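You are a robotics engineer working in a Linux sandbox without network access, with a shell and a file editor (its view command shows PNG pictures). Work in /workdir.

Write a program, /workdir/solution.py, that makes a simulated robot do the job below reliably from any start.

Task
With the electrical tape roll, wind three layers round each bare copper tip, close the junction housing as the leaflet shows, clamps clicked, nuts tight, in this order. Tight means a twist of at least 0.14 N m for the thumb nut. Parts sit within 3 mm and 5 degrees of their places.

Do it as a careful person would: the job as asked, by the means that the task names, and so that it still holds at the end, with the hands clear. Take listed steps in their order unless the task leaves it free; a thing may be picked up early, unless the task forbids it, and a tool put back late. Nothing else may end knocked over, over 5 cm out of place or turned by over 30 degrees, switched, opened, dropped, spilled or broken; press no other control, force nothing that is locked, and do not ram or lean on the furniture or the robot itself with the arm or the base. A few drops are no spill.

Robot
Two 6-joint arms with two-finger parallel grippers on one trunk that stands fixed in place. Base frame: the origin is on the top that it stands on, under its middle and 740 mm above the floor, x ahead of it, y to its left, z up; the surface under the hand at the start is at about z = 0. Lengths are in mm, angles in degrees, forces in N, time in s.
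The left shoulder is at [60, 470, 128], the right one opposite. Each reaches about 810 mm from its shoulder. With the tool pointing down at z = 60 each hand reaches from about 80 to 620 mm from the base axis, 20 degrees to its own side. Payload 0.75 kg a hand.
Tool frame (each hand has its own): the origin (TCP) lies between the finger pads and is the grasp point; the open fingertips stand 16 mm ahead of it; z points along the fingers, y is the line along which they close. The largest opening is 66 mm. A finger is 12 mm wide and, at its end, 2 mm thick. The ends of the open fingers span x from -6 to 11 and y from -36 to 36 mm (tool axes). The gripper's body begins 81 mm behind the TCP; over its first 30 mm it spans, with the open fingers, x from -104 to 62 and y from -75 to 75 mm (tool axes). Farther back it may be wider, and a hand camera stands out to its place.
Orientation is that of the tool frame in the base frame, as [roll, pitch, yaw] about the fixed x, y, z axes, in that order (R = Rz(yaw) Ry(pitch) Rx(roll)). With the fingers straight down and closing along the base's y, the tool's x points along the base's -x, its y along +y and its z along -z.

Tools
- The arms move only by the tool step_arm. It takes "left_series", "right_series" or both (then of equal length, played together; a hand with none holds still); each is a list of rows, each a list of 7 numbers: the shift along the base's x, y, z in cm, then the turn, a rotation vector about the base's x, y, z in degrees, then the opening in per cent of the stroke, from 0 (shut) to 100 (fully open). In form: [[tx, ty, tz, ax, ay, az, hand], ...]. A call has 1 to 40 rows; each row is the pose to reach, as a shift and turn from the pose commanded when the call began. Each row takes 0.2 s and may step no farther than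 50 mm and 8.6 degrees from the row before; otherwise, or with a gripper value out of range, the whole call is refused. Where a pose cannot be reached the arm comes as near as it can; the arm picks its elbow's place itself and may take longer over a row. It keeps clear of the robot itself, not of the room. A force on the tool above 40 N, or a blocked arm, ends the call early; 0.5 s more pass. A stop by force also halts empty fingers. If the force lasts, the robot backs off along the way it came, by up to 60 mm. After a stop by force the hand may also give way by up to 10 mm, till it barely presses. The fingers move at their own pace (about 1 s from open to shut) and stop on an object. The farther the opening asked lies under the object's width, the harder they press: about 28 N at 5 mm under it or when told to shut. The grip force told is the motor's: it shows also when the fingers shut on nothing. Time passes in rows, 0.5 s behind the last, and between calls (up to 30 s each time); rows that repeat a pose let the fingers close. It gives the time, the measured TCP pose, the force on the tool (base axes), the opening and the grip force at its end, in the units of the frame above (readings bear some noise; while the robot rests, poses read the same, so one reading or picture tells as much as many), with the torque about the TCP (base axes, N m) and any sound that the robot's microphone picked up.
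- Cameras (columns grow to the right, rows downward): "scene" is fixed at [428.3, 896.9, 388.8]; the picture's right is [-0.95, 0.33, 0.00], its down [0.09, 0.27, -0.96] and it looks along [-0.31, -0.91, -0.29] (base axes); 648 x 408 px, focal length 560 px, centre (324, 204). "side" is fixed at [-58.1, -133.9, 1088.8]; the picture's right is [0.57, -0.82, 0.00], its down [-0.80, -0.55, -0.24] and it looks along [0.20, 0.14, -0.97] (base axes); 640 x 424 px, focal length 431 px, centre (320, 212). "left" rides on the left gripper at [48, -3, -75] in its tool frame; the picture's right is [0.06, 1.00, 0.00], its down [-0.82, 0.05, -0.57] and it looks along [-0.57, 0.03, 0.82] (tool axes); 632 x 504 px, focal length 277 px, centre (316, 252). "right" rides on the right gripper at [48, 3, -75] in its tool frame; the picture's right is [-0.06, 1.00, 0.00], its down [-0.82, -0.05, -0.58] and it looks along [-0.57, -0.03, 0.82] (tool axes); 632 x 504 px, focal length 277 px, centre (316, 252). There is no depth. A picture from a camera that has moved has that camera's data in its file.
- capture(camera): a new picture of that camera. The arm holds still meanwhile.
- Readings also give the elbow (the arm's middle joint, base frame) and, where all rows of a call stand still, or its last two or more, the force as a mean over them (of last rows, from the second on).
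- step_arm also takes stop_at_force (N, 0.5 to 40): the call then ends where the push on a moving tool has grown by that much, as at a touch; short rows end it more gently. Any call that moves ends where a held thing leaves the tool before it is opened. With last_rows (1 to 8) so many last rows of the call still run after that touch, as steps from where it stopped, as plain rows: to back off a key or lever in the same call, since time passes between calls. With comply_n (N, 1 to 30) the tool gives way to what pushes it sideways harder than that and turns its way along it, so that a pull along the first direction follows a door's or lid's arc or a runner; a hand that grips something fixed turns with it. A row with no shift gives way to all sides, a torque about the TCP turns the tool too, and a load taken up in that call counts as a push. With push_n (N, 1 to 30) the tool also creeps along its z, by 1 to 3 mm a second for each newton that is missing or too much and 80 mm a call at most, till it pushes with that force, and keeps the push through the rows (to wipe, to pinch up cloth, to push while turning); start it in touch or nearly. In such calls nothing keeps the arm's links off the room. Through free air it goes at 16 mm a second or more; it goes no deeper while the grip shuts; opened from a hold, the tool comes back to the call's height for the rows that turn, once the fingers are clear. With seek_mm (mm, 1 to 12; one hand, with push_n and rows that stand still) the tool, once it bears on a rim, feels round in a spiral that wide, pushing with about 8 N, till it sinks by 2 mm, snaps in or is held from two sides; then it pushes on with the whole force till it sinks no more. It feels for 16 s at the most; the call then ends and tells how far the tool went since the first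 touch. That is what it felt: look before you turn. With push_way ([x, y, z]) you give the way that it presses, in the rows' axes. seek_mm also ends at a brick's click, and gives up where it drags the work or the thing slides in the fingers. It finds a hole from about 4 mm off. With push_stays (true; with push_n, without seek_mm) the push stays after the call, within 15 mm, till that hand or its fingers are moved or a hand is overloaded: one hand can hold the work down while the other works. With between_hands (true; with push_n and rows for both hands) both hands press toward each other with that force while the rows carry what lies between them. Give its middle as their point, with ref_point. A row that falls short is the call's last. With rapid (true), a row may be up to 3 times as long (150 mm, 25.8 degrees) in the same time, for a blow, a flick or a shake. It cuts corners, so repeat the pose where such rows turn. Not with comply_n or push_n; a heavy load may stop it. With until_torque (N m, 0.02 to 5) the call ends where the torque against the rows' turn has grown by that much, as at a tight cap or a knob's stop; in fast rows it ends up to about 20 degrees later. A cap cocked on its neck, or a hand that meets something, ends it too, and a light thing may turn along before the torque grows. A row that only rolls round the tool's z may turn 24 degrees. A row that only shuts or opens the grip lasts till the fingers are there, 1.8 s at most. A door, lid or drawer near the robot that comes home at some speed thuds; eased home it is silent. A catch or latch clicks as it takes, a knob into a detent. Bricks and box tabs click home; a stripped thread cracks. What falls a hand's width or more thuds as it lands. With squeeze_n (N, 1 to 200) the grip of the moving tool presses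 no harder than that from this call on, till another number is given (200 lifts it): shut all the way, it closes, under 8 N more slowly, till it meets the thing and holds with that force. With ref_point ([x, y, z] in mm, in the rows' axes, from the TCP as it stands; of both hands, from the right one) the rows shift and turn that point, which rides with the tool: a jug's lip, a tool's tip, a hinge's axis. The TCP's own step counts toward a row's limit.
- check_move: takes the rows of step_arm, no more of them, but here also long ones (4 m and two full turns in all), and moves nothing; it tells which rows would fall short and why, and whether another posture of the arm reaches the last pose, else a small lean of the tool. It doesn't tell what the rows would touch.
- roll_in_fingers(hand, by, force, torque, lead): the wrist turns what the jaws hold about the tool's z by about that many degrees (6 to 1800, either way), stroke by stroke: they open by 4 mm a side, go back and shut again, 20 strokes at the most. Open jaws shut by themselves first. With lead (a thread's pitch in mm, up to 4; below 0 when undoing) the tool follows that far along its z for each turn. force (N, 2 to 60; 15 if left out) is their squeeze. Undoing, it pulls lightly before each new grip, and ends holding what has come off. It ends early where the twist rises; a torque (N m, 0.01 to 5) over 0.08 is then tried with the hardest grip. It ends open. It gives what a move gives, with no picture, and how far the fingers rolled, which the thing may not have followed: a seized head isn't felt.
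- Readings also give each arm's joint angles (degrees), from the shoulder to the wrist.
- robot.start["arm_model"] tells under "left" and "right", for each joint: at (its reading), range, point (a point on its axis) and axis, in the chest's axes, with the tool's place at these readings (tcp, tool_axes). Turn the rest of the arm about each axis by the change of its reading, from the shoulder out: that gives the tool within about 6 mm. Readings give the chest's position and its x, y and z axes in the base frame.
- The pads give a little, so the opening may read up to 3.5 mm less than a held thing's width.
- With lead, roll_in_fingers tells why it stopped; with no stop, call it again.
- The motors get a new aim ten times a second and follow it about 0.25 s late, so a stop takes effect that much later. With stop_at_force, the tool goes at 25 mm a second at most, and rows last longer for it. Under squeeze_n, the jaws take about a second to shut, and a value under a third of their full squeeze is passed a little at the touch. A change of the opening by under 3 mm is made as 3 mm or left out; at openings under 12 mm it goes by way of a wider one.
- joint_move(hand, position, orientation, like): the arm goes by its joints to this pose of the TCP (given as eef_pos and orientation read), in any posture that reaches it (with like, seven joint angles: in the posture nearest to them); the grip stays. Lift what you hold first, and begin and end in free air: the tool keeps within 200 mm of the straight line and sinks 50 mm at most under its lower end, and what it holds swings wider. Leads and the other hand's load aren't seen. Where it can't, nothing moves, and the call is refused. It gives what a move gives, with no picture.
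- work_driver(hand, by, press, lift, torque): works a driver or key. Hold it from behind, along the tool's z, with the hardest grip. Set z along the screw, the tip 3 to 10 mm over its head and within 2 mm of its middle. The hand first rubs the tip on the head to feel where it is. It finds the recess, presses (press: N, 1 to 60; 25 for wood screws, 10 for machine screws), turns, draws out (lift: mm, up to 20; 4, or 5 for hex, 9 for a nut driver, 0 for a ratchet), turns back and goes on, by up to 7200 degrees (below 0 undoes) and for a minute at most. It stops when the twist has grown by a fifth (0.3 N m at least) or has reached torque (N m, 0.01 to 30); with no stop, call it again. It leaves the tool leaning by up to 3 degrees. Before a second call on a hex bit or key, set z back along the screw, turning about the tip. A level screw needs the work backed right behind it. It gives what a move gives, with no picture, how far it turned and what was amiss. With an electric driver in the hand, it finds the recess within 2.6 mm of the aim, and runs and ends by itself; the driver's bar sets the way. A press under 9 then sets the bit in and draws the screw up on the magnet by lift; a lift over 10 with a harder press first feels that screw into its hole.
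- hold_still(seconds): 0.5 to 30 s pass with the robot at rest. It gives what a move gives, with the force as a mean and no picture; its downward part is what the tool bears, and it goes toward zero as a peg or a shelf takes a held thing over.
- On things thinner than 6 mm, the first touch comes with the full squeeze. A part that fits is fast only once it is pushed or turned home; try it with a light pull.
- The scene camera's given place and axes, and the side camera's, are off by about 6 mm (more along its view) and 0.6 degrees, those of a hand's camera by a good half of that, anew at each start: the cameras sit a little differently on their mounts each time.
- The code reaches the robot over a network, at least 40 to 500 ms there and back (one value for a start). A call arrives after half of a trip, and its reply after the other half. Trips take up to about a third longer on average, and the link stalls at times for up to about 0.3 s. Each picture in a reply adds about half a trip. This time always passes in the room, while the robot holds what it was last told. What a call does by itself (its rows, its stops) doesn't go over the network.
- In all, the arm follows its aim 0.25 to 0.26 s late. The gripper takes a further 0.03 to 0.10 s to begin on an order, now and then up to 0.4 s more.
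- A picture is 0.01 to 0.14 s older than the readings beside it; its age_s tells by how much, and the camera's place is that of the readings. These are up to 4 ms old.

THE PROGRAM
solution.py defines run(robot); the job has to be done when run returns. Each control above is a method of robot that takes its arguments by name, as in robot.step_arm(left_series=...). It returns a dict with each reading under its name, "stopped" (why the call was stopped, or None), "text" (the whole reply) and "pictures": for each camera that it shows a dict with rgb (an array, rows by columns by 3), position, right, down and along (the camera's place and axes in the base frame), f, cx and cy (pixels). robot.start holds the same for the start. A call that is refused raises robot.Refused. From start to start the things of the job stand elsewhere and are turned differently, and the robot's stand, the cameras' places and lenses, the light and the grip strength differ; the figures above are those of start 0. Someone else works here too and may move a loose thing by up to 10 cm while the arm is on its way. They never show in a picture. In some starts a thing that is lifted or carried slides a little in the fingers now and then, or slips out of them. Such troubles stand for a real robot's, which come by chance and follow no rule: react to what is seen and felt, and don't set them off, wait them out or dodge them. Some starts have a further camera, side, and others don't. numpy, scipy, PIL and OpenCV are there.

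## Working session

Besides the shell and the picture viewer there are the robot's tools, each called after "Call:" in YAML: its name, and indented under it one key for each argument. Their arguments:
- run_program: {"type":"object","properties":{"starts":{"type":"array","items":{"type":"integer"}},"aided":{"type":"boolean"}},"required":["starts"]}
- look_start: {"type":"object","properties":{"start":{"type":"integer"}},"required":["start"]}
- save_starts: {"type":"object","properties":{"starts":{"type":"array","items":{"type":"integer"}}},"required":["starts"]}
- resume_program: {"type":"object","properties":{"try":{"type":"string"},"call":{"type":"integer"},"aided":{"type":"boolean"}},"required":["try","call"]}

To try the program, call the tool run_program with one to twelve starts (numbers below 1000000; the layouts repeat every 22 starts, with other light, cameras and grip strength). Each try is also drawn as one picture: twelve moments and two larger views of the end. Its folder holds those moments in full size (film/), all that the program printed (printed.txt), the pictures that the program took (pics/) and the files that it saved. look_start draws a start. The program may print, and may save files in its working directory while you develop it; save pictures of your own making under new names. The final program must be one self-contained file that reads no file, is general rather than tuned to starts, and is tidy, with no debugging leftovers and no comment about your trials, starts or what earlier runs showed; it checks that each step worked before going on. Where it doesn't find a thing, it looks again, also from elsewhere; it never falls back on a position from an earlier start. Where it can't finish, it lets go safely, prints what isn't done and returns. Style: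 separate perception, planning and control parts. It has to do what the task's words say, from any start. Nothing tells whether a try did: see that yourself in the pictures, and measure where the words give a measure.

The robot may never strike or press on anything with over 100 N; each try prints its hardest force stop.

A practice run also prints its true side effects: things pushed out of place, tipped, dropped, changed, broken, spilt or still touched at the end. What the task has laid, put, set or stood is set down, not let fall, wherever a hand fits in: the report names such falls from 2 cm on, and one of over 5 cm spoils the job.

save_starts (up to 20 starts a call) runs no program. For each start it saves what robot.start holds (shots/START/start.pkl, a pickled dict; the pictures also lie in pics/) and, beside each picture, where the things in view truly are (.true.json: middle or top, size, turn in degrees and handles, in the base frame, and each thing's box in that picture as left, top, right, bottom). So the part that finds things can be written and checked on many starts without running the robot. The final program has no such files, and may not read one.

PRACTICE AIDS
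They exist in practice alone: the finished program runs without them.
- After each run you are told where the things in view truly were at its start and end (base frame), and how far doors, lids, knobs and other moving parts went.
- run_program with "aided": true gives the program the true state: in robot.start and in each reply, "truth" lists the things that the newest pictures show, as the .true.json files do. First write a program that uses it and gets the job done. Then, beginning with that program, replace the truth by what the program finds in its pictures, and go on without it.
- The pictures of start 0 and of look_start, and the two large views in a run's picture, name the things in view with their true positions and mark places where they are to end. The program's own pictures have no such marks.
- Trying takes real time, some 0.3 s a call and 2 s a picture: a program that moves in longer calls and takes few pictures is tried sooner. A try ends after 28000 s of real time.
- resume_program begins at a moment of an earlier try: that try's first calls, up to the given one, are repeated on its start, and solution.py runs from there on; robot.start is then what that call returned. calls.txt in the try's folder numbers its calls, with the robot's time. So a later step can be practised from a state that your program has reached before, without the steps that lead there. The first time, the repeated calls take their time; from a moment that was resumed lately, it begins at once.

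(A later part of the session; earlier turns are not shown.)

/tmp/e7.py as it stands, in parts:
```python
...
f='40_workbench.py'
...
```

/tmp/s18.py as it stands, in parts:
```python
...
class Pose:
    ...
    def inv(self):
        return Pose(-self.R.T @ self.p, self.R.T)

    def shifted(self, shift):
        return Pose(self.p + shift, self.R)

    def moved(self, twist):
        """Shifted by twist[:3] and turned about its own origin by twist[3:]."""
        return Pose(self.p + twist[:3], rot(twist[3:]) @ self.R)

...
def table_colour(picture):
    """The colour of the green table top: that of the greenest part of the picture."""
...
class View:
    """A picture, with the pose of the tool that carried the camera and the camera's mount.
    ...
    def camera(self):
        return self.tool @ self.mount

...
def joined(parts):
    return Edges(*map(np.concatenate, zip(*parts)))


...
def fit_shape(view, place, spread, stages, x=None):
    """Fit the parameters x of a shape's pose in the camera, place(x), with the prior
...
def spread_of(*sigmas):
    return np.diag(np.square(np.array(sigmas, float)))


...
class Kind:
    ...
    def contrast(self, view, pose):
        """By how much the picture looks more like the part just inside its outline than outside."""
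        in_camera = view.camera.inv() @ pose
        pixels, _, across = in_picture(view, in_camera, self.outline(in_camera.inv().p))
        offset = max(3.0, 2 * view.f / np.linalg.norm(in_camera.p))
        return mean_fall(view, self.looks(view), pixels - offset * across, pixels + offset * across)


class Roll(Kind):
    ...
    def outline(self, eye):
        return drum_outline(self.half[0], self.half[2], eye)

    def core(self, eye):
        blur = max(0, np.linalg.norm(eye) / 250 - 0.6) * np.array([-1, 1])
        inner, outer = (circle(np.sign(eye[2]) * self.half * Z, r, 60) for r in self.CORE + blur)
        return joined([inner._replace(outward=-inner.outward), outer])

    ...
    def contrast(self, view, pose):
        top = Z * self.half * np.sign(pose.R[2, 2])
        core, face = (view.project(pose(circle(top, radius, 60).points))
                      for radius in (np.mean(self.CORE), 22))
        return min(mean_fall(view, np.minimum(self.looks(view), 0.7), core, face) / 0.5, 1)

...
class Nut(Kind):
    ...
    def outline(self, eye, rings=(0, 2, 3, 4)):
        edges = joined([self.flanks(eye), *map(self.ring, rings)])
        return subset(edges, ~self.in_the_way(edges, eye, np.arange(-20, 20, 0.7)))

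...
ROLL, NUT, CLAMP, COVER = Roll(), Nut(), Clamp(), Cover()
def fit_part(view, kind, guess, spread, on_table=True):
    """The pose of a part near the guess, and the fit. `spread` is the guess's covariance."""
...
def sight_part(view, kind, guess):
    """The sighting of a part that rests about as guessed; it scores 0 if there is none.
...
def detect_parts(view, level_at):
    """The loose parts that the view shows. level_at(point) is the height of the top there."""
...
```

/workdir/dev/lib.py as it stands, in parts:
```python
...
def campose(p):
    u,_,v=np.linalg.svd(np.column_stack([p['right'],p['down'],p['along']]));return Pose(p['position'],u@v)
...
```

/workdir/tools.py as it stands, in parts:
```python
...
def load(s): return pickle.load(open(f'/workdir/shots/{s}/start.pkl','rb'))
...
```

View /tmp/g163.png

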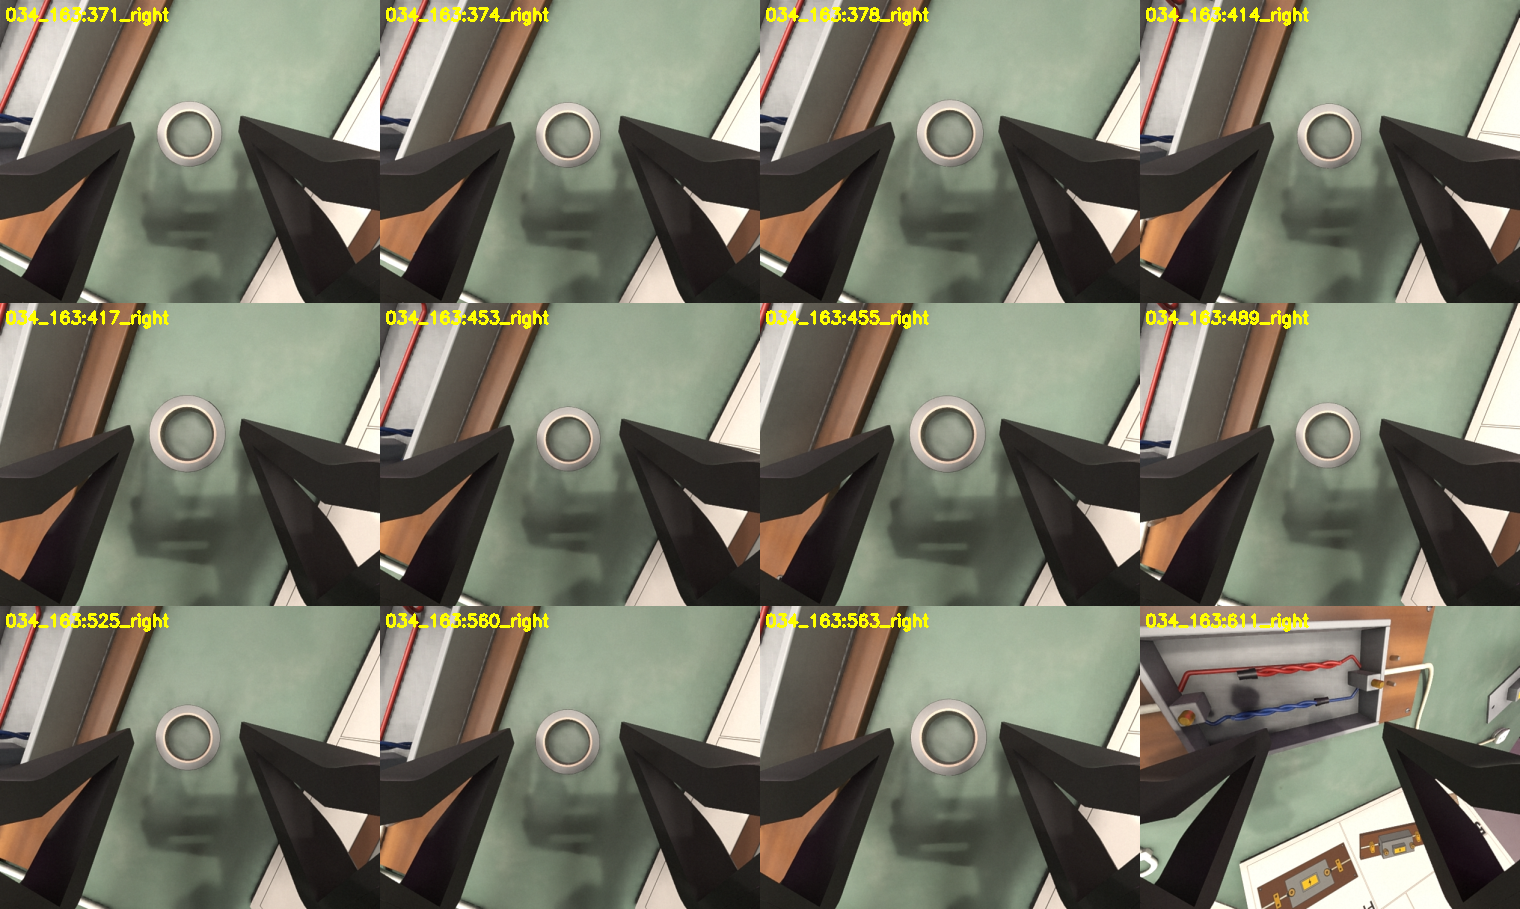

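```bash
cd /workdir && cat > dev/glare.py <<'E'
exec(open('dev/lib.py').read())
import json
def pic(f):
    j=json.load(open(f+'.json')); j['rgb']=cv2.imread(f+'.png')[...,::-1].copy(); return j
def glare_views():
    d='runs/034_start163/pics/'
    T=np.median([table_colour(pic(f[:-5])) for f in sorted(glob.glob(d+'0*_right.json'))],axis=0)
    for n in (371,374,378,414,417,453,455,489,525,560,563):
        p=pic(d+f'{n}_right'); v=View(p,T,campose(p),Pose(),63,None)
        c=cv2.HoughCircles(v.grey.clip(0,255).astype(np.uint8),cv2.HOUGH_GRADIENT,1,200,param1=60,param2=15,minRadius=35,maxRadius=50)[0]
        c=min(c,key=lambda c:np.hypot(c[0]-315,c[1]-222))
        z=v.f*17.35/c[2]; g=Pose(v.camera(np.r_[(c[:2]-v.centre)/v.f*z,z]))
        both=lambda eye:joined([ROLL.core(eye),ROLL.outline(eye)])
        cam=v.camera.inv()
        fit=max((fit_shape(v,lambda x:cam@g.moved(x),spread_of(5,5,10,2,2,1),[(both,r,None) for r in(3,2,2,2)],(0,0,dz,0,0,0)) for dz in range(-12,13,3)),key=lambda f:f.count)
        t=g.moved(fit.x); true=Pose((300,-80,8.5)); v.tool=true@t.inv()@v.tool
        v.n,v.sup=n,fit.support
        yield v,true
if __name__=='__main__':
    rng=np.random.default_rng(0)
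    for v,true in glare_views():
        pose,fit=fit_part(v,ROLL,true,spread_of(4.5,4.5,2.5,.7,.7,10))
        S=[sight_part(v,ROLL,true.shifted(rng.normal(size=3)*(3,3,1.5))) for _ in range(8)]
        print(v.n,'ref %.2f'%v.sup,v.camera.p.round(),'| sup %.2f con %.2f'%(fit.support,ROLL.contrast(v,true)),np.array([s.score for s in S]),np.array([np.linalg.norm(s.pose.p-true.p) for s in S]).round(1),'det',[(s.kind.name,round(s.score,2)) for s in detect_parts(v,lambda p:0)])
E
python dev/glare.py
```

```text
371 ref 0.98 [304. -81. 145.] | sup 0.00 con 0.81 [0. 0. 0. 0. 0. 0. 0. 0.] [1.1 1.7 4.9 4.2 7.3 2.8 3.4 4.6] det []
374 ref 0.97 [305. -79. 144.] | sup 0.93 con 0.93 [0.79 0.   0.   0.99 0.   0.99 0.99 0.  ] [0.3 3.1 3.1 0.1 2.3 0.  0.1 5.4] det [('tape roll', np.float64(0.95))]
378 ref 0.92 [305. -82. 141.] | sup 0.91 con 0.94 [0.99 1.   1.   0.82 1.01 0.9  1.   1.  ] [0.  0.  0.  0.2 0.1 0.1 0.  0. ] det [('tape roll', np.float64(0.95))]
414 ref 0.88 [304. -80. 145.] | sup 0.91 con 0.97 [1.03 1.03 1.02 0.81 1.03 1.03 0.9  1.03] [0.2 0.1 0.1 0.2 0.1 0.1 0.1 0.1] det [('tape roll', np.float64(0.98))]
417 ref 0.98 [307. -83. 125.] | sup 0.98 con 1.00 [0.88 1.1  1.1  1.1  1.08 1.09 1.1  1.1 ] [0.2 0.  0.  0.  0.  0.  0.  0. ] det [('tape roll', np.float64(1.1))]
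453 ref 0.96 [306. -80. 146.] | sup 0.97 con 1.00 [1.08 1.08 1.08 1.08 1.08 1.08 1.08 1.08] [0. 0. 0. 0. 0. 0. 0. 0.] det [('tape roll', np.float64(1.08))]
455 ref 0.97 [307. -82. 126.] | sup 0.97 con 1.00 [0.86 1.09 0.91 0.87 0.88 1.04 1.09 0.87] [0.3 0.  0.1 0.2 0.2 0.  0.  0.3] det [('tape roll', np.float64(1.09))]
489 ref 1.00 [306. -81. 144.] | sup 0.00 con 0.98 [0. 0. 0. 0. 0. 0. 0. 0.] [5.9 2.8 2.9 6.6 3.3 1.6 4.4 6.3] det []
525 ref 0.98 [307. -83. 145.] | sup 0.00 con 1.00 [0. 0. 0. 0. 0. 0. 0. 0.] [3.3 6.3 2.5 5.3 2.8 4.6 7.  2. ] det []
560 ref 0.99 [306. -79. 145.] | sup 0.99 con 1.00 [1.   0.93 1.1  1.1  1.08 1.1  0.93 0.95] [0.1 0.2 0.  0.  0.1 0.  0.2 0.2] det [('tape roll', np.float64(1.1))]
563 ref 0.95 [306. -82. 126.] | sup 0.95 con 0.99 [1.05 1.05 1.01 1.05 1.05 1.05 0.9  0.89] [0.  0.  0.  0.  0.  0.  0.1 0.1] det [('tape roll', np.float64(1.05))]
```

```bash
cd /workdir && cat > /tmp/g2.py <<'E'
__name__='x'
exec(open('dev/glare.py').read())
_m=match_edges
def match_edges(view,pose,edges,reach,inside):
    r=_m(view,pose,edges,reach,inside); print('   reach',reach,'n',len(edges.points),'seen',r[0].sum(),'found',r[1].sum(),pose.p.round(1)); return r
for v,true in glare_views():
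    if v.n in (371,489,453):
        print(v.n); pose,fit=fit_part(v,ROLL,true,spread_of(4.5,4.5,2.5,.7,.7,10)); print(fit.x,fit.support)
E
python /tmp/g2.py
```

```text
   reach 3 n 180 seen 180 found 180 [ -0.5 -13.  128.4]
   reach 2 n 180 seen 180 found 180 [ -0.5 -13.7 135. ]
   reach 2 n 180 seen 180 found 180 [ -0.4 -13.7 135.5]
   reach 2 n 180 seen 180 found 180 [ -0.3 -13.7 135.6]
   reach 3 n 180 seen 180 found 167 [ -0.6 -12.8 125.4]
   reach 2 n 180 seen 180 found 180 [ -0.5 -13.6 132.6]
   reach 2 n 180 seen 180 found 180 [ -0.4 -13.7 135.5]
   reach 2 n 180 seen 180 found 180 [ -0.3 -13.7 135.6]
   reach 3 n 180 seen 180 found 126 [ -0.7 -12.6 122.4]
   reach 2 n 180 seen 180 found 138 [ -1.  -13.2 127.3]
   reach 2 n 180 seen 180 found 161 [ -1.3 -13.6 130.3]
   reach 2 n 180 seen 180 found 180 [ -1.  -13.7 133.5]
   reach 3 n 180 seen 180 found 108 [ -0.7 -12.4 119.4]
   reach 2 n 180 seen 180 found 109 [ -0.5 -12.5 123.9]
   reach 2 n 180 seen 180 found 111 [ -0.4 -12.5 124.5]
   reach 2 n 180 seen 180 found 112 [ -0.4 -12.5 124.6]
   reach 3 n 180 seen 180 found 103 [ -0.8 -12.2 116.5]
   reach 2 n 180 seen 180 found 95 [ -1.6 -12.6 115.3]
   reach 2 n 180 seen 180 found 97 [ -1.6 -12.8 115.1]
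   reach 2 n 180 seen 180 found 101 [ -1.6 -13.  115.7]
   reach 3 n 180 seen 180 found 101 [ -0.9 -12.  113.5]
   reach 2 n 180 seen 180 found 93 [ -1.5 -12.5 114.2]
   reach 2 n 180 seen 180 found 94 [ -1.6 -12.6 114.7]
   reach 2 n 180 seen 180 found 97 [ -1.6 -12.8 115.1]
   reach 3 n 180 seen 180 found 111 [ -1.  -11.8 110.5]
   reach 2 n 180 seen 180 found 98 [ -1.3 -12.3 112.1]
   reach 2 n 180 seen 180 found 103 [ -1.4 -12.7 113.3]
   reach 2 n 180 seen 180 found 102 [ -1.5 -12.8 114.1]
   reach 3 n 180 seen 180 found 116 [ -1.1 -11.6 107.5]
   reach 2 n 180 seen 180 found 103 [ -1.1 -11.6 106.2]
   reach 2 n 180 seen 180 found 105 [ -0.9 -11.3 105. ]
   reach 2 n 180 seen 180 found 105 [ -0.8 -11.1 104.5]
   reach 3 n 180 seen 180 found 112 [ -1.2 -11.4 104.5]
   reach 2 n 180 seen 180 found 100 [ -0.9 -11.1 103.9]
   reach 2 n 180 seen 180 found 101 [ -0.9 -11.1 103.7]
   reach 2 n 180 seen 180 found 102 [ -0.9 -11.1 103.7]
371
   reach 28 n 120 seen 120 found 0 [ -0.5 -13.7 135.4]
[0. 0. 0. 0. 0. 0.] 0.0
   reach 3 n 180 seen 180 found 180 [ -1.1 -13.  137.2]
   reach 2 n 180 seen 180 found 180 [ -1.4 -12.9 136. ]
   reach 2 n 180 seen 180 found 180 [ -1.3 -12.8 135.7]
   reach 2 n 180 seen 180 found 180 [ -1.3 -12.8 135.7]
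   reach 3 n 180 seen 180 found 180 [ -1.1 -12.8 134.2]
   reach 2 n 180 seen 180 found 180 [ -1.4 -12.9 135.9]
   reach 2 n 180 seen 180 found 180 [ -1.3 -12.9 135.7]
   reach 2 n 180 seen 180 found 180 [ -1.3 -12.8 135.7]
   reach 3 n 180 seen 180 found 180 [ -1.2 -12.6 131.2]
   reach 2 n 180 seen 180 found 180 [ -1.4 -12.8 135.5]
   reach 2 n 180 seen 180 found 180 [ -1.3 -12.8 135.6]
   reach 2 n 180 seen 180 found 180 [ -1.3 -12.8 135.6]
   reach 3 n 180 seen 180 found 180 [ -1.3 -12.4 128.2]
   reach 2 n 180 seen 180 found 180 [ -1.3 -13.  134.7]
   reach 2 n 180 seen 180 found 180 [ -1.4 -12.8 135.5]
   reach 2 n 180 seen 180 found 180 [ -1.3 -12.8 135.6]
   reach 3 n 180 seen 180 found 150 [ -1.4 -12.2 125.2]
   reach 2 n 180 seen 180 found 180 [ -1.3 -12.8 132.4]
   reach 2 n 180 seen 180 found 180 [ -1.3 -12.9 135.4]
   reach 2 n 180 seen 180 found 180 [ -1.4 -12.8 135.6]
   reach 3 n 180 seen 180 found 123 [ -1.4 -12.  122.3]
   reach 2 n 180 seen 180 found 137 [ -1.6 -12.7 127.4]
   reach 2 n 180 seen 180 found 163 [ -1.7 -13.2 130.5]
   reach 2 n 180 seen 180 found 180 [ -1.4 -13.3 133.6]
   reach 3 n 180 seen 180 found 107 [ -1.5 -11.8 119.3]
   reach 2 n 180 seen 180 found 107 [ -1.4 -11.8 124. ]
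   reach 2 n 180 seen 180 found 112 [ -1.3 -11.8 124.6]
   reach 2 n 180 seen 180 found 113 [ -1.3 -11.7 124.7]
   reach 3 n 180 seen 180 found 101 [ -1.6 -11.6 116.3]
   reach 2 n 180 seen 180 found 92 [ -2.1 -12.2 115.1]
   reach 2 n 180 seen 180 found 93 [ -2.2 -12.2 115. ]
   reach 2 n 180 seen 180 found 94 [ -2.3 -12.2 115.1]
   reach 3 n 180 seen 180 found 99 [ -1.6 -11.4 113.3]
   reach 2 n 180 seen 180 found 95 [ -2.1 -11.9 113.7]
   reach 2 n 180 seen 180 found 93 [ -2.2 -12.  114.2]
   reach 2 n 180 seen 180 found 92 [ -2.3 -12.1 114.6]
   reach 3 n 180 seen 180 found 180 [  0.3 -13.  123.8]
   reach 2 n 180 seen 180 found 180 [  0.4 -13.7 130.4]
   reach 2 n 180 seen 180 found 180 [  0.1 -13.7 132. ]
   reach 2 n 180 seen 180 found 180 [  0.1 -13.7 132. ]
   reach 3 n 180 seen 180 found 133 [  0.3 -12.7 120.8]
   reach 2 n 180 seen 180 found 170 [  0.5 -13.5 126. ]
   reach 2 n 180 seen 180 found 180 [  0.6 -13.8 129.4]
   reach 2 n 180 seen 180 found 180 [  0.2 -13.7 131.7]
   reach 3 n 180 seen 180 found 94 [  0.2 -12.5 117.8]
   reach 2 n 180 seen 180 found 101 [  0.1 -12.7 121.7]
   reach 2 n 180 seen 180 found 101 [  0.1 -12.7 121.7]
   reach 2 n 180 seen 180 found 101 [  0.1 -12.7 121.7]
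   reach 3 n 180 seen 180 found 92 [  0.1 -12.3 114.8]
   reach 2 n 180 seen 180 found 91 [  0.  -12.6 120.2]
   reach 2 n 180 seen 180 found 99 [  0.1 -12.6 121.6]
   reach 2 n 180 seen 180 found 100 [  0.1 -12.6 121.6]
   reach 3 n 180 seen 180 found 91 [  0.  -12.1 111.8]
   reach 2 n 180 seen 180 found 84 [ -0.2 -13.  111.1]
   reach 2 n 180 seen 180 found 84 [ -0.4 -13.1 111.4]
   reach 2 n 180 seen 180 found 84 [ -0.3 -13.2 111.6]
   reach 3 n 180 seen 180 found 93 [ -0.1 -11.9 108.9]
   reach 2 n 180 seen 180 found 76 [ -0.2 -11.6 106.8]
   reach 2 n 180 seen 180 found 80 [  0.  -11.1 105.1]
   reach 2 n 180 seen 180 found 79 [  0.1 -10.8 104.4]
   reach 3 n 180 seen 180 found 102 [ -0.2 -11.7 105.9]
   reach 2 n 180 seen 180 found 79 [  0.1 -10.9 104.3]
   reach 2 n 180 seen 180 found 79 [  0.1 -10.8 104.2]
   reach 2 n 180 seen 180 found 78 [  0.1 -10.8 104.2]
   reach 3 n 180 seen 180 found 112 [ -0.3 -11.5 102.9]
   reach 2 n 180 seen 180 found 104 [ -0.2 -11.3 102.2]
   reach 2 n 180 seen 180 found 102 [ -0.2 -11.1 102.6]
   reach 2 n 180 seen 180 found 94 [ -0.1 -11.  103.2]
   reach 3 n 180 seen 180 found 109 [ -0.3 -11.3  99.9]
   reach 2 n 180 seen 180 found 99 [ -0.3 -11.2 100.7]
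   reach 2 n 180 seen 180 found 97 [ -0.4 -11.2 100.9]
   reach 2 n 180 seen 180 found 95 [ -0.4 -11.2 101. ]
   reach 3 n 180 seen 180 found 180 [ -0.1 -11.2 127.6]
   reach 2 n 180 seen 180 found 180 [ -0.2 -11.9 134.6]
   reach 2 n 180 seen 180 found 180 [ -0.4 -12.  136.2]
   reach 2 n 180 seen 180 found 180 [ -0.3 -12.1 136.3]
   reach 3 n 180 seen 180 found 162 [ -0.2 -11.  124.6]
   reach 2 n 180 seen 180 found 179 [ -0.1 -11.6 131.2]
   reach 2 n 180 seen 180 found 180 [ -0.1 -11.9 135.2]
   reach 2 n 180 seen 180 found 180 [ -0.3 -12.1 136.2]
   reach 3 n 180 seen 180 found 102 [ -0.3 -10.8 121.6]
   reach 2 n 180 seen 180 found 111 [ -0.4 -11.  125.2]
   reach 2 n 180 seen 180 found 117 [ -0.5 -11.1 125.4]
   reach 2 n 180 seen 180 found 119 [ -0.5 -11.1 125.5]
   reach 3 n 180 seen 180 found 97 [ -0.3 -10.6 118.6]
   reach 2 n 180 seen 180 found 101 [ -0.4 -10.9 124.2]
   reach 2 n 180 seen 180 found 113 [ -0.4 -11.  125.2]
   reach 2 n 180 seen 180 found 116 [ -0.5 -11.1 125.4]
   reach 3 n 180 seen 180 found 110 [ -0.4 -10.4 115.6]
   reach 2 n 180 seen 180 found 86 [ -1.1 -11.3 115.4]
   reach 2 n 180 seen 180 found 94 [ -1.3 -11.5 115.1]
   reach 2 n 180 seen 180 found 94 [ -1.4 -11.6 115.4]
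   reach 3 n 180 seen 180 found 97 [ -0.5 -10.2 112.6]
   reach 2 n 180 seen 180 found 84 [ -0.3 -10.  109.1]
   reach 2 n 180 seen 180 found 80 [ -0.3  -9.6 107.8]
   reach 2 n 180 seen 180 found 80 [ -0.3  -9.6 107.6]
   reach 3 n 180 seen 180 found 98 [ -0.6 -10.  109.6]
   reach 2 n 180 seen 180 found 80 [ -0.3  -9.6 107.6]
   reach 2 n 180 seen 180 found 80 [ -0.3  -9.5 107.6]
   reach 2 n 180 seen 180 found 80 [ -0.3  -9.5 107.6]
   reach 3 n 180 seen 180 found 108 [ -0.6  -9.8 106.6]
   reach 2 n 180 seen 180 found 80 [ -0.3  -9.5 107.4]
   reach 2 n 180 seen 180 found 80 [ -0.3  -9.6 107.6]
   reach 2 n 180 seen 180 found 80 [ -0.3  -9.5 107.6]
   reach 3 n 180 seen 180 found 121 [ -0.7  -9.6 103.6]
   reach 2 n 180 seen 180 found 102 [ -0.9  -9.6 103.6]
   reach 2 n 180 seen 180 found 100 [ -1.   -9.5 103.7]
   reach 2 n 180 seen 180 found 97 [ -1.1  -9.3 103.5]
   reach 3 n 180 seen 180 found 180 [ -1.6 -14.1 120.5]
   reach 2 n 180 seen 180 found 180 [ -1.7 -13.7 116.8]
   reach 2 n 180 seen 180 found 180 [ -1.7 -13.7 116.4]
   reach 2 n 180 seen 180 found 180 [ -1.7 -13.7 116.4]
   reach 3 n 180 seen 180 found 180 [ -1.7 -13.9 117.5]
   reach 2 n 180 seen 180 found 180 [ -1.7 -13.7 116.7]
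   reach 2 n 180 seen 180 found 180 [ -1.7 -13.7 116.4]
   reach 2 n 180 seen 180 found 180 [ -1.7 -13.7 116.4]
   reach 3 n 180 seen 180 found 180 [ -1.8 -13.7 114.5]
   reach 2 n 180 seen 180 found 180 [ -1.7 -13.7 116.5]
   reach 2 n 180 seen 180 found 180 [ -1.7 -13.7 116.4]
   reach 2 n 180 seen 180 found 180 [ -1.7 -13.7 116.4]
   reach 3 n 180 seen 180 found 180 [ -1.9 -13.5 111.6]
   reach 2 n 180 seen 180 found 180 [ -1.8 -14.  115.9]
   reach 2 n 180 seen 180 found 180 [ -1.7 -13.7 116.4]
   reach 2 n 180 seen 180 found 180 [ -1.7 -13.7 116.4]
   reach 3 n 180 seen 180 found 136 [ -2.  -13.3 108.6]
   reach 2 n 180 seen 180 found 154 [ -2.2 -13.9 112.3]
   reach 2 n 180 seen 180 found 180 [ -2.  -14.1 114.9]
   reach 2 n 180 seen 180 found 180 [ -1.8 -13.9 116.3]
   reach 3 n 180 seen 180 found 111 [ -2.  -13.1 105.6]
   reach 2 n 180 seen 180 found 133 [ -2.  -13.6 110.2]
   reach 2 n 180 seen 180 found 153 [ -2.2 -14.1 112.4]
   reach 2 n 180 seen 180 found 180 [ -2.  -14.1 114.7]
   reach 3 n 180 seen 180 found 85 [ -2.1 -12.9 102.6]
   reach 2 n 180 seen 180 found 89 [ -2.7 -13.8 102.6]
   reach 2 n 180 seen 180 found 96 [ -2.9 -14.2 103.1]
   reach 2 n 180 seen 180 found 98 [ -2.9 -14.3 103.3]
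   reach 3 n 180 seen 180 found 81 [ -2.2 -12.7  99.6]
   reach 2 n 180 seen 180 found 76 [ -2.6 -13.1  99.7]
   reach 2 n 180 seen 180 found 81 [ -2.7 -13.2 100. ]
   reach 2 n 180 seen 180 found 84 [ -2.8 -13.5 100.7]
   reach 3 n 180 seen 180 found 91 [ -2.3 -12.5  96.6]
   reach 2 n 180 seen 180 found 82 [ -2.6 -12.7  97.5]
   reach 2 n 180 seen 180 found 83 [ -2.8 -12.7  98. ]
   reach 2 n 180 seen 180 found 76 [ -2.9 -12.6  98.3]
   reach 3 n 180 seen 180 found 180 [ -1.  -11.9 130.7]
   reach 2 n 180 seen 180 found 180 [ -1.  -12.3 136.7]
   reach 2 n 180 seen 180 found 180 [ -1.1 -12.2 137.2]
   reach 2 n 180 seen 180 found 180 [ -1.1 -12.2 137.2]
   reach 3 n 180 seen 180 found 178 [ -1.  -11.7 127.7]
   reach 2 n 180 seen 180 found 180 [ -1.  -12.3 134.8]
   reach 2 n 180 seen 180 found 180 [ -1.1 -12.2 137.1]
   reach 2 n 180 seen 180 found 180 [ -1.1 -12.2 137.2]
   reach 3 n 180 seen 180 found 133 [ -1.1 -11.5 124.7]
   reach 2 n 180 seen 180 found 156 [ -1.2 -12.2 130.5]
   reach 2 n 180 seen 180 found 180 [ -1.1 -12.6 134.1]
   reach 2 n 180 seen 180 found 180 [ -1.1 -12.4 136.8]
   reach 3 n 180 seen 180 found 112 [ -1.2 -11.3 121.7]
   reach 2 n 180 seen 180 found 117 [ -1.1 -11.3 126.1]
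   reach 2 n 180 seen 180 found 123 [ -1.1 -11.3 126.5]
   reach 2 n 180 seen 180 found 124 [ -1.  -11.3 126.7]
   reach 3 n 180 seen 180 found 113 [ -1.3 -11.1 118.8]
   reach 2 n 180 seen 180 found 87 [ -1.3 -11.6 121.1]
   reach 2 n 180 seen 180 found 105 [ -1.1 -11.5 123.8]
   reach 2 n 180 seen 180 found 111 [ -1.  -11.2 125.9]
   reach 3 n 180 seen 180 found 106 [ -1.4 -10.9 115.8]
   reach 2 n 180 seen 180 found 93 [ -1.8 -11.7 115.8]
   reach 2 n 180 seen 180 found 93 [ -1.8 -11.8 116. ]
   reach 2 n 180 seen 180 found 93 [ -1.7 -12.  116.6]
   reach 3 n 180 seen 180 found 108 [ -1.4 -10.7 112.8]
   reach 2 n 180 seen 180 found 101 [ -1.6 -11.3 113.6]
   reach 2 n 180 seen 180 found 101 [ -1.7 -11.7 114.8]
   reach 2 n 180 seen 180 found 103 [ -1.7 -11.9 115.4]
   reach 3 n 180 seen 180 found 117 [ -1.5 -10.6 109.8]
   reach 2 n 180 seen 180 found 98 [ -1.1 -10.3 109.1]
   reach 2 n 180 seen 180 found 84 [ -0.9  -9.8 108.6]
   reach 2 n 180 seen 180 found 84 [ -0.8  -9.7 108.4]
   reach 3 n 180 seen 180 found 115 [ -1.6 -10.4 106.8]
   reach 2 n 180 seen 180 found 107 [ -1.3 -10.1 105.6]
   reach 2 n 180 seen 180 found 106 [ -1.4 -10.  105.3]
   reach 2 n 180 seen 180 found 102 [ -1.4 -10.1 105.2]
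453
   reach 28 n 120 seen 120 found 17 [ -1.1 -12.2 137.1]
   reach 18 n 120 seen 120 found 31 [ -1.1 -12.2 137.1]
   reach 10 n 120 seen 120 found 41 [ -1.2 -12.2 137.1]
   reach 6 n 120 seen 120 found 41 [ -1.2 -12.2 136.9]
   reach 4 n 120 seen 120 found 41 [ -1.2 -12.2 136.7]
   reach 3 n 120 seen 120 found 40 [ -1.2 -12.2 136.5]
   reach 2 n 180 seen 180 found 180 [ -1.2 -12.2 136.5]
[-0.    0.    0.    0.04  0.    0.  ] 0.9722222222222222
   reach 3 n 180 seen 180 found 180 [ -1.5 -13.  111.5]
   reach 2 n 180 seen 180 found 180 [ -1.5 -13.6 116.2]
   reach 2 n 180 seen 180 found 180 [ -1.6 -13.5 116.7]
   reach 2 n 180 seen 180 found 180 [ -1.6 -13.4 116.7]
   reach 3 n 180 seen 180 found 136 [ -1.6 -12.8 108.6]
   reach 2 n 180 seen 180 found 165 [ -1.8 -13.5 112.4]
   reach 2 n 180 seen 180 found 180 [ -1.6 -13.9 115.1]
   reach 2 n 180 seen 180 found 180 [ -1.6 -13.6 116.6]
   reach 3 n 180 seen 180 found 95 [ -1.6 -12.6 105.6]
   reach 2 n 180 seen 180 found 124 [ -1.6 -12.9 109.3]
   reach 2 n 180 seen 180 found 143 [ -1.8 -13.5 111.6]
   reach 2 n 180 seen 180 found 180 [ -1.7 -13.9 114.2]
   reach 3 n 180 seen 180 found 75 [ -1.7 -12.4 102.6]
   reach 2 n 180 seen 180 found 88 [ -1.6 -12.5 106.5]
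   reach 2 n 180 seen 180 found 86 [ -1.4 -12.4 107.5]
   reach 2 n 180 seen 180 found 86 [ -1.4 -12.4 107.5]
   reach 3 n 180 seen 180 found 76 [ -1.8 -12.2  99.6]
   reach 2 n 180 seen 180 found 67 [ -2.2 -12.7  98.9]
   reach 2 n 180 seen 180 found 67 [ -2.3 -12.7  98.8]
   reach 2 n 180 seen 180 found 68 [ -2.3 -12.7  98.8]
   reach 3 n 180 seen 180 found 78 [ -1.9 -12.   96.6]
   reach 2 n 180 seen 180 found 66 [ -2.1 -12.4  97.8]
   reach 2 n 180 seen 180 found 66 [ -2.3 -12.6  98.6]
   reach 2 n 180 seen 180 found 66 [ -2.3 -12.6  98.8]
   reach 3 n 180 seen 180 found 98 [ -2.  -11.8  93.6]
   reach 2 n 180 seen 180 found 89 [ -2.  -12.   93.5]
   reach 2 n 180 seen 180 found 79 [ -2.1 -12.2  93.8]
   reach 2 n 180 seen 180 found 81 [ -2.5 -12.5  94.5]
   reach 3 n 180 seen 180 found 99 [ -2.  -11.6  90.6]
   reach 2 n 180 seen 180 found 95 [ -1.8 -11.1  90. ]
   reach 2 n 180 seen 180 found 97 [ -1.8 -10.9  89.5]
   reach 2 n 180 seen 180 found 96 [ -1.8 -10.9  89.4]
   reach 3 n 180 seen 180 found 95 [ -2.1 -11.4  87.6]
   reach 2 n 180 seen 180 found 88 [ -1.8 -11.1  88.4]
   reach 2 n 180 seen 180 found 96 [ -1.6 -11.   89. ]
   reach 2 n 180 seen 180 found 97 [ -1.7 -11.   89.3]
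   reach 3 n 180 seen 180 found 180 [ -1.  -15.1 139.5]
   reach 2 n 180 seen 180 found 180 [ -1.4 -14.9 135.8]
   reach 2 n 180 seen 180 found 180 [ -1.4 -14.9 135.6]
   reach 2 n 180 seen 180 found 180 [ -1.4 -14.8 135.5]
   reach 3 n 180 seen 180 found 180 [ -1.1 -14.9 136.5]
   reach 2 n 180 seen 180 found 180 [ -1.4 -14.9 135.8]
   reach 2 n 180 seen 180 found 180 [ -1.4 -14.9 135.5]
   reach 2 n 180 seen 180 found 180 [ -1.4 -14.8 135.5]
   reach 3 n 180 seen 180 found 180 [ -1.2 -14.7 133.6]
   reach 2 n 180 seen 180 found 180 [ -1.4 -14.9 135.6]
   reach 2 n 180 seen 180 found 180 [ -1.4 -14.9 135.5]
   reach 2 n 180 seen 180 found 180 [ -1.4 -14.8 135.5]
   reach 3 n 180 seen 180 found 180 [ -1.3 -14.5 130.6]
   reach 2 n 180 seen 180 found 180 [ -1.4 -14.8 135.3]
   reach 2 n 180 seen 180 found 180 [ -1.4 -14.8 135.4]
   reach 2 n 180 seen 180 found 180 [ -1.4 -14.8 135.4]
   reach 3 n 180 seen 180 found 180 [ -1.4 -14.3 127.6]
   reach 2 n 180 seen 180 found 180 [ -1.4 -15.  134.2]
   reach 2 n 180 seen 180 found 180 [ -1.4 -14.8 135.3]
   reach 2 n 180 seen 180 found 180 [ -1.4 -14.8 135.4]
   reach 3 n 180 seen 180 found 139 [ -1.5 -14.1 124.6]
   reach 2 n 180 seen 180 found 178 [ -1.6 -14.9 130.1]
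   reach 2 n 180 seen 180 found 180 [ -1.5 -15.2 133.6]
   reach 2 n 180 seen 180 found 180 [ -1.4 -14.9 135.3]
   reach 3 n 180 seen 180 found 121 [ -1.5 -13.9 121.6]
   reach 2 n 180 seen 180 found 140 [ -1.7 -14.5 127.2]
   reach 2 n 180 seen 180 found 169 [ -1.9 -15.2 130.7]
   reach 2 n 180 seen 180 found 180 [ -1.6 -15.2 133.6]
   reach 3 n 180 seen 180 found 122 [ -1.6 -13.6 118.6]
   reach 2 n 180 seen 180 found 116 [ -1.7 -14.2 122.4]
   reach 2 n 180 seen 180 found 137 [ -1.7 -14.5 126.4]
   reach 2 n 180 seen 180 found 154 [ -1.9 -15.1 130.1]
   reach 3 n 180 seen 180 found 102 [ -1.7 -13.4 115.6]
   reach 2 n 180 seen 180 found 95 [ -2.1 -14.  114.9]
   reach 2 n 180 seen 180 found 98 [ -2.1 -14.2 115.2]
   reach 2 n 180 seen 180 found 117 [ -2.2 -14.7 116.7]
489
   reach 28 n 120 seen 120 found 2 [ -1.5 -14.9 135.3]
[0. 0. 0. 0. 0. 0.] 0.0
   reach 3 n 180 seen 180 found 180 [ -2.  -16.8 142.3]
   reach 2 n 180 seen 180 found 180 [ -1.7 -15.7 136.8]
   reach 2 n 180 seen 180 found 180 [ -1.5 -15.5 135.8]
   reach 2 n 180 seen 180 found 180 [ -1.5 -15.5 135.6]
   reach 3 n 180 seen 180 found 180 [ -2.1 -16.6 139.3]
   reach 2 n 180 seen 180 found 180 [ -1.6 -15.5 136.1]
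   reach 2 n 180 seen 180 found 180 [ -1.5 -15.5 135.7]
   reach 2 n 180 seen 180 found 180 [ -1.5 -15.5 135.6]
   reach 3 n 180 seen 180 found 180 [ -2.2 -16.4 136.3]
   reach 2 n 180 seen 180 found 180 [ -1.5 -15.5 135.9]
   reach 2 n 180 seen 180 found 180 [ -1.5 -15.5 135.7]
   reach 2 n 180 seen 180 found 180 [ -1.5 -15.4 135.6]
   reach 3 n 180 seen 180 found 180 [ -2.3 -16.2 133.3]
   reach 2 n 180 seen 180 found 180 [ -1.7 -15.6 135.5]
   reach 2 n 180 seen 180 found 180 [ -1.6 -15.4 135.6]
   reach 2 n 180 seen 180 found 180 [ -1.5 -15.4 135.5]
   reach 3 n 180 seen 180 found 159 [ -2.4 -16.  130.3]
   reach 2 n 180 seen 180 found 180 [ -1.9 -15.8 134.4]
   reach 2 n 180 seen 180 found 180 [ -1.6 -15.5 135.6]
   reach 2 n 180 seen 180 found 180 [ -1.5 -15.4 135.5]
   reach 3 n 180 seen 180 found 137 [ -2.4 -15.8 127.3]
   reach 2 n 180 seen 180 found 168 [ -2.2 -16.  132. ]
   reach 2 n 180 seen 180 found 180 [ -1.9 -15.8 134.3]
   reach 2 n 180 seen 180 found 180 [ -1.6 -15.5 135.6]
   reach 3 n 180 seen 180 found 137 [ -2.5 -15.6 124.4]
   reach 2 n 180 seen 180 found 141 [ -2.4 -16.  129.9]
   reach 2 n 180 seen 180 found 178 [ -2.1 -15.9 132.3]
   reach 2 n 180 seen 180 found 180 [ -1.8 -15.8 134.6]
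   reach 3 n 180 seen 180 found 120 [ -2.6 -15.4 121.4]
   reach 2 n 180 seen 180 found 115 [ -3.3 -16.2 122.3]
   reach 2 n 180 seen 180 found 117 [ -3.5 -16.4 122.9]
   reach 2 n 180 seen 180 found 118 [ -3.6 -16.4 123.2]
   reach 3 n 180 seen 180 found 124 [ -2.7 -15.2 118.4]
   reach 2 n 180 seen 180 found 117 [ -3.3 -15.7 120. ]
   reach 2 n 180 seen 180 found 120 [ -3.4 -16.  121.4]
   reach 2 n 180 seen 180 found 120 [ -3.6 -16.2 122.4]
   reach 3 n 180 seen 180 found 180 [ -1.5 -12.8 140.6]
   reach 2 n 180 seen 180 found 180 [ -1.7 -12.3 136.9]
   reach 2 n 180 seen 180 found 180 [ -1.7 -12.2 136.5]
   reach 2 n 180 seen 180 found 180 [ -1.7 -12.2 136.4]
   reach 3 n 180 seen 180 found 180 [ -1.6 -12.6 137.6]
   reach 2 n 180 seen 180 found 180 [ -1.7 -12.3 136.8]
   reach 2 n 180 seen 180 found 180 [ -1.7 -12.2 136.4]
   reach 2 n 180 seen 180 found 180 [ -1.7 -12.2 136.4]
   reach 3 n 180 seen 180 found 180 [ -1.7 -12.4 134.6]
   reach 2 n 180 seen 180 found 180 [ -1.7 -12.3 136.7]
   reach 2 n 180 seen 180 found 180 [ -1.7 -12.2 136.4]
   reach 2 n 180 seen 180 found 180 [ -1.7 -12.2 136.4]
   reach 3 n 180 seen 180 found 180 [ -1.8 -12.2 131.6]
   reach 2 n 180 seen 180 found 180 [ -1.7 -12.3 136.3]
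   reach 2 n 180 seen 180 found 180 [ -1.7 -12.2 136.3]
   reach 2 n 180 seen 180 found 180 [ -1.7 -12.2 136.4]
   reach 3 n 180 seen 180 found 179 [ -1.9 -12.1 128.6]
   reach 2 n 180 seen 180 found 180 [ -1.9 -12.6 134.9]
   reach 2 n 180 seen 180 found 180 [ -1.7 -12.2 136.3]
   reach 2 n 180 seen 180 found 180 [ -1.7 -12.2 136.4]
   reach 3 n 180 seen 180 found 141 [ -1.9 -11.9 125.6]
   reach 2 n 180 seen 180 found 167 [ -2.1 -12.5 131.1]
   reach 2 n 180 seen 180 found 180 [ -2.  -12.6 134.5]
   reach 2 n 180 seen 180 found 180 [ -1.8 -12.3 136.3]
   reach 3 n 180 seen 180 found 128 [ -2.  -11.7 122.6]
   reach 2 n 180 seen 180 found 138 [ -2.1 -12.2 128.5]
   reach 2 n 180 seen 180 found 173 [ -2.2 -12.6 131.7]
   reach 2 n 180 seen 180 found 180 [ -2.  -12.6 134.7]
   reach 3 n 180 seen 180 found 116 [ -2.1 -11.5 119.6]
   reach 2 n 180 seen 180 found 116 [ -2.6 -12.5 120.5]
   reach 2 n 180 seen 180 found 114 [ -2.6 -13.1 120.5]
   reach 2 n 180 seen 180 found 117 [ -2.6 -13.3 121. ]
   reach 3 n 180 seen 180 found 105 [ -2.2 -11.3 116.6]
   reach 2 n 180 seen 180 found 98 [ -2.5 -12.  116.9]
   reach 2 n 180 seen 180 found 115 [ -2.8 -12.5 118.3]
   reach 2 n 180 seen 180 found 120 [ -2.9 -12.9 119.7]
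   reach 3 n 180 seen 180 found 158 [  0.4 -15.3 136.9]
   reach 2 n 180 seen 180 found 156 [  1.  -15.1 137. ]
   reach 2 n 180 seen 180 found 156 [  1.1 -15.1 137.1]
   reach 2 n 180 seen 180 found 156 [  1.1 -15.  137.1]
   reach 3 n 180 seen 180 found 154 [  0.3 -15.1 133.9]
   reach 2 n 180 seen 180 found 146 [  0.5 -14.8 133.1]
   reach 2 n 180 seen 180 found 134 [  0.3 -14.8 132.8]
   reach 2 n 180 seen 180 found 131 [  0.  -14.7 132.3]
   reach 3 n 180 seen 180 found 136 [  0.2 -14.9 130.9]
   reach 2 n 180 seen 180 found 131 [  0.1 -14.6 130.8]
   reach 2 n 180 seen 180 found 132 [ -0.  -14.6 131.5]
   reach 2 n 180 seen 180 found 131 [ -0.1 -14.6 131.9]
   reach 3 n 180 seen 180 found 151 [  0.1 -14.6 127.9]
   reach 2 n 180 seen 180 found 152 [  0.6 -14.6 125.7]
   reach 2 n 180 seen 180 found 154 [  0.7 -14.7 124.3]
   reach 2 n 180 seen 180 found 157 [  0.5 -14.7 123.5]
   reach 3 n 180 seen 180 found 158 [  0.  -14.4 124.9]
   reach 2 n 180 seen 180 found 158 [  0.2 -14.3 121.9]
   reach 2 n 180 seen 180 found 164 [  0.  -14.2 120.8]
   reach 2 n 180 seen 180 found 179 [ -0.4 -13.9 119. ]
   reach 3 n 180 seen 180 found 176 [ -0.1 -14.2 121.9]
   reach 2 n 180 seen 180 found 179 [ -0.5 -13.7 118.4]
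   reach 2 n 180 seen 180 found 179 [ -0.8 -13.3 117. ]
   reach 2 n 180 seen 180 found 179 [ -0.8 -13.2 116.7]
   reach 3 n 180 seen 180 found 179 [ -0.2 -14.  118.9]
   reach 2 n 180 seen 180 found 179 [ -0.8 -13.4 117.2]
   reach 2 n 180 seen 180 found 179 [ -0.8 -13.2 116.7]
   reach 2 n 180 seen 180 found 179 [ -0.8 -13.2 116.7]
   reach 3 n 180 seen 180 found 179 [ -0.3 -13.8 115.9]
   reach 2 n 180 seen 180 found 179 [ -0.8 -13.3 116.9]
   reach 2 n 180 seen 180 found 179 [ -0.8 -13.2 116.7]
   reach 2 n 180 seen 180 found 179 [ -0.8 -13.2 116.7]
   reach 3 n 180 seen 180 found 179 [ -0.4 -13.5 113. ]
   reach 2 n 180 seen 180 found 179 [ -0.5 -13.4 115.8]
   reach 2 n 180 seen 180 found 179 [ -0.8 -13.2 116.7]
   reach 2 n 180 seen 180 found 179 [ -0.8 -13.2 116.7]
```

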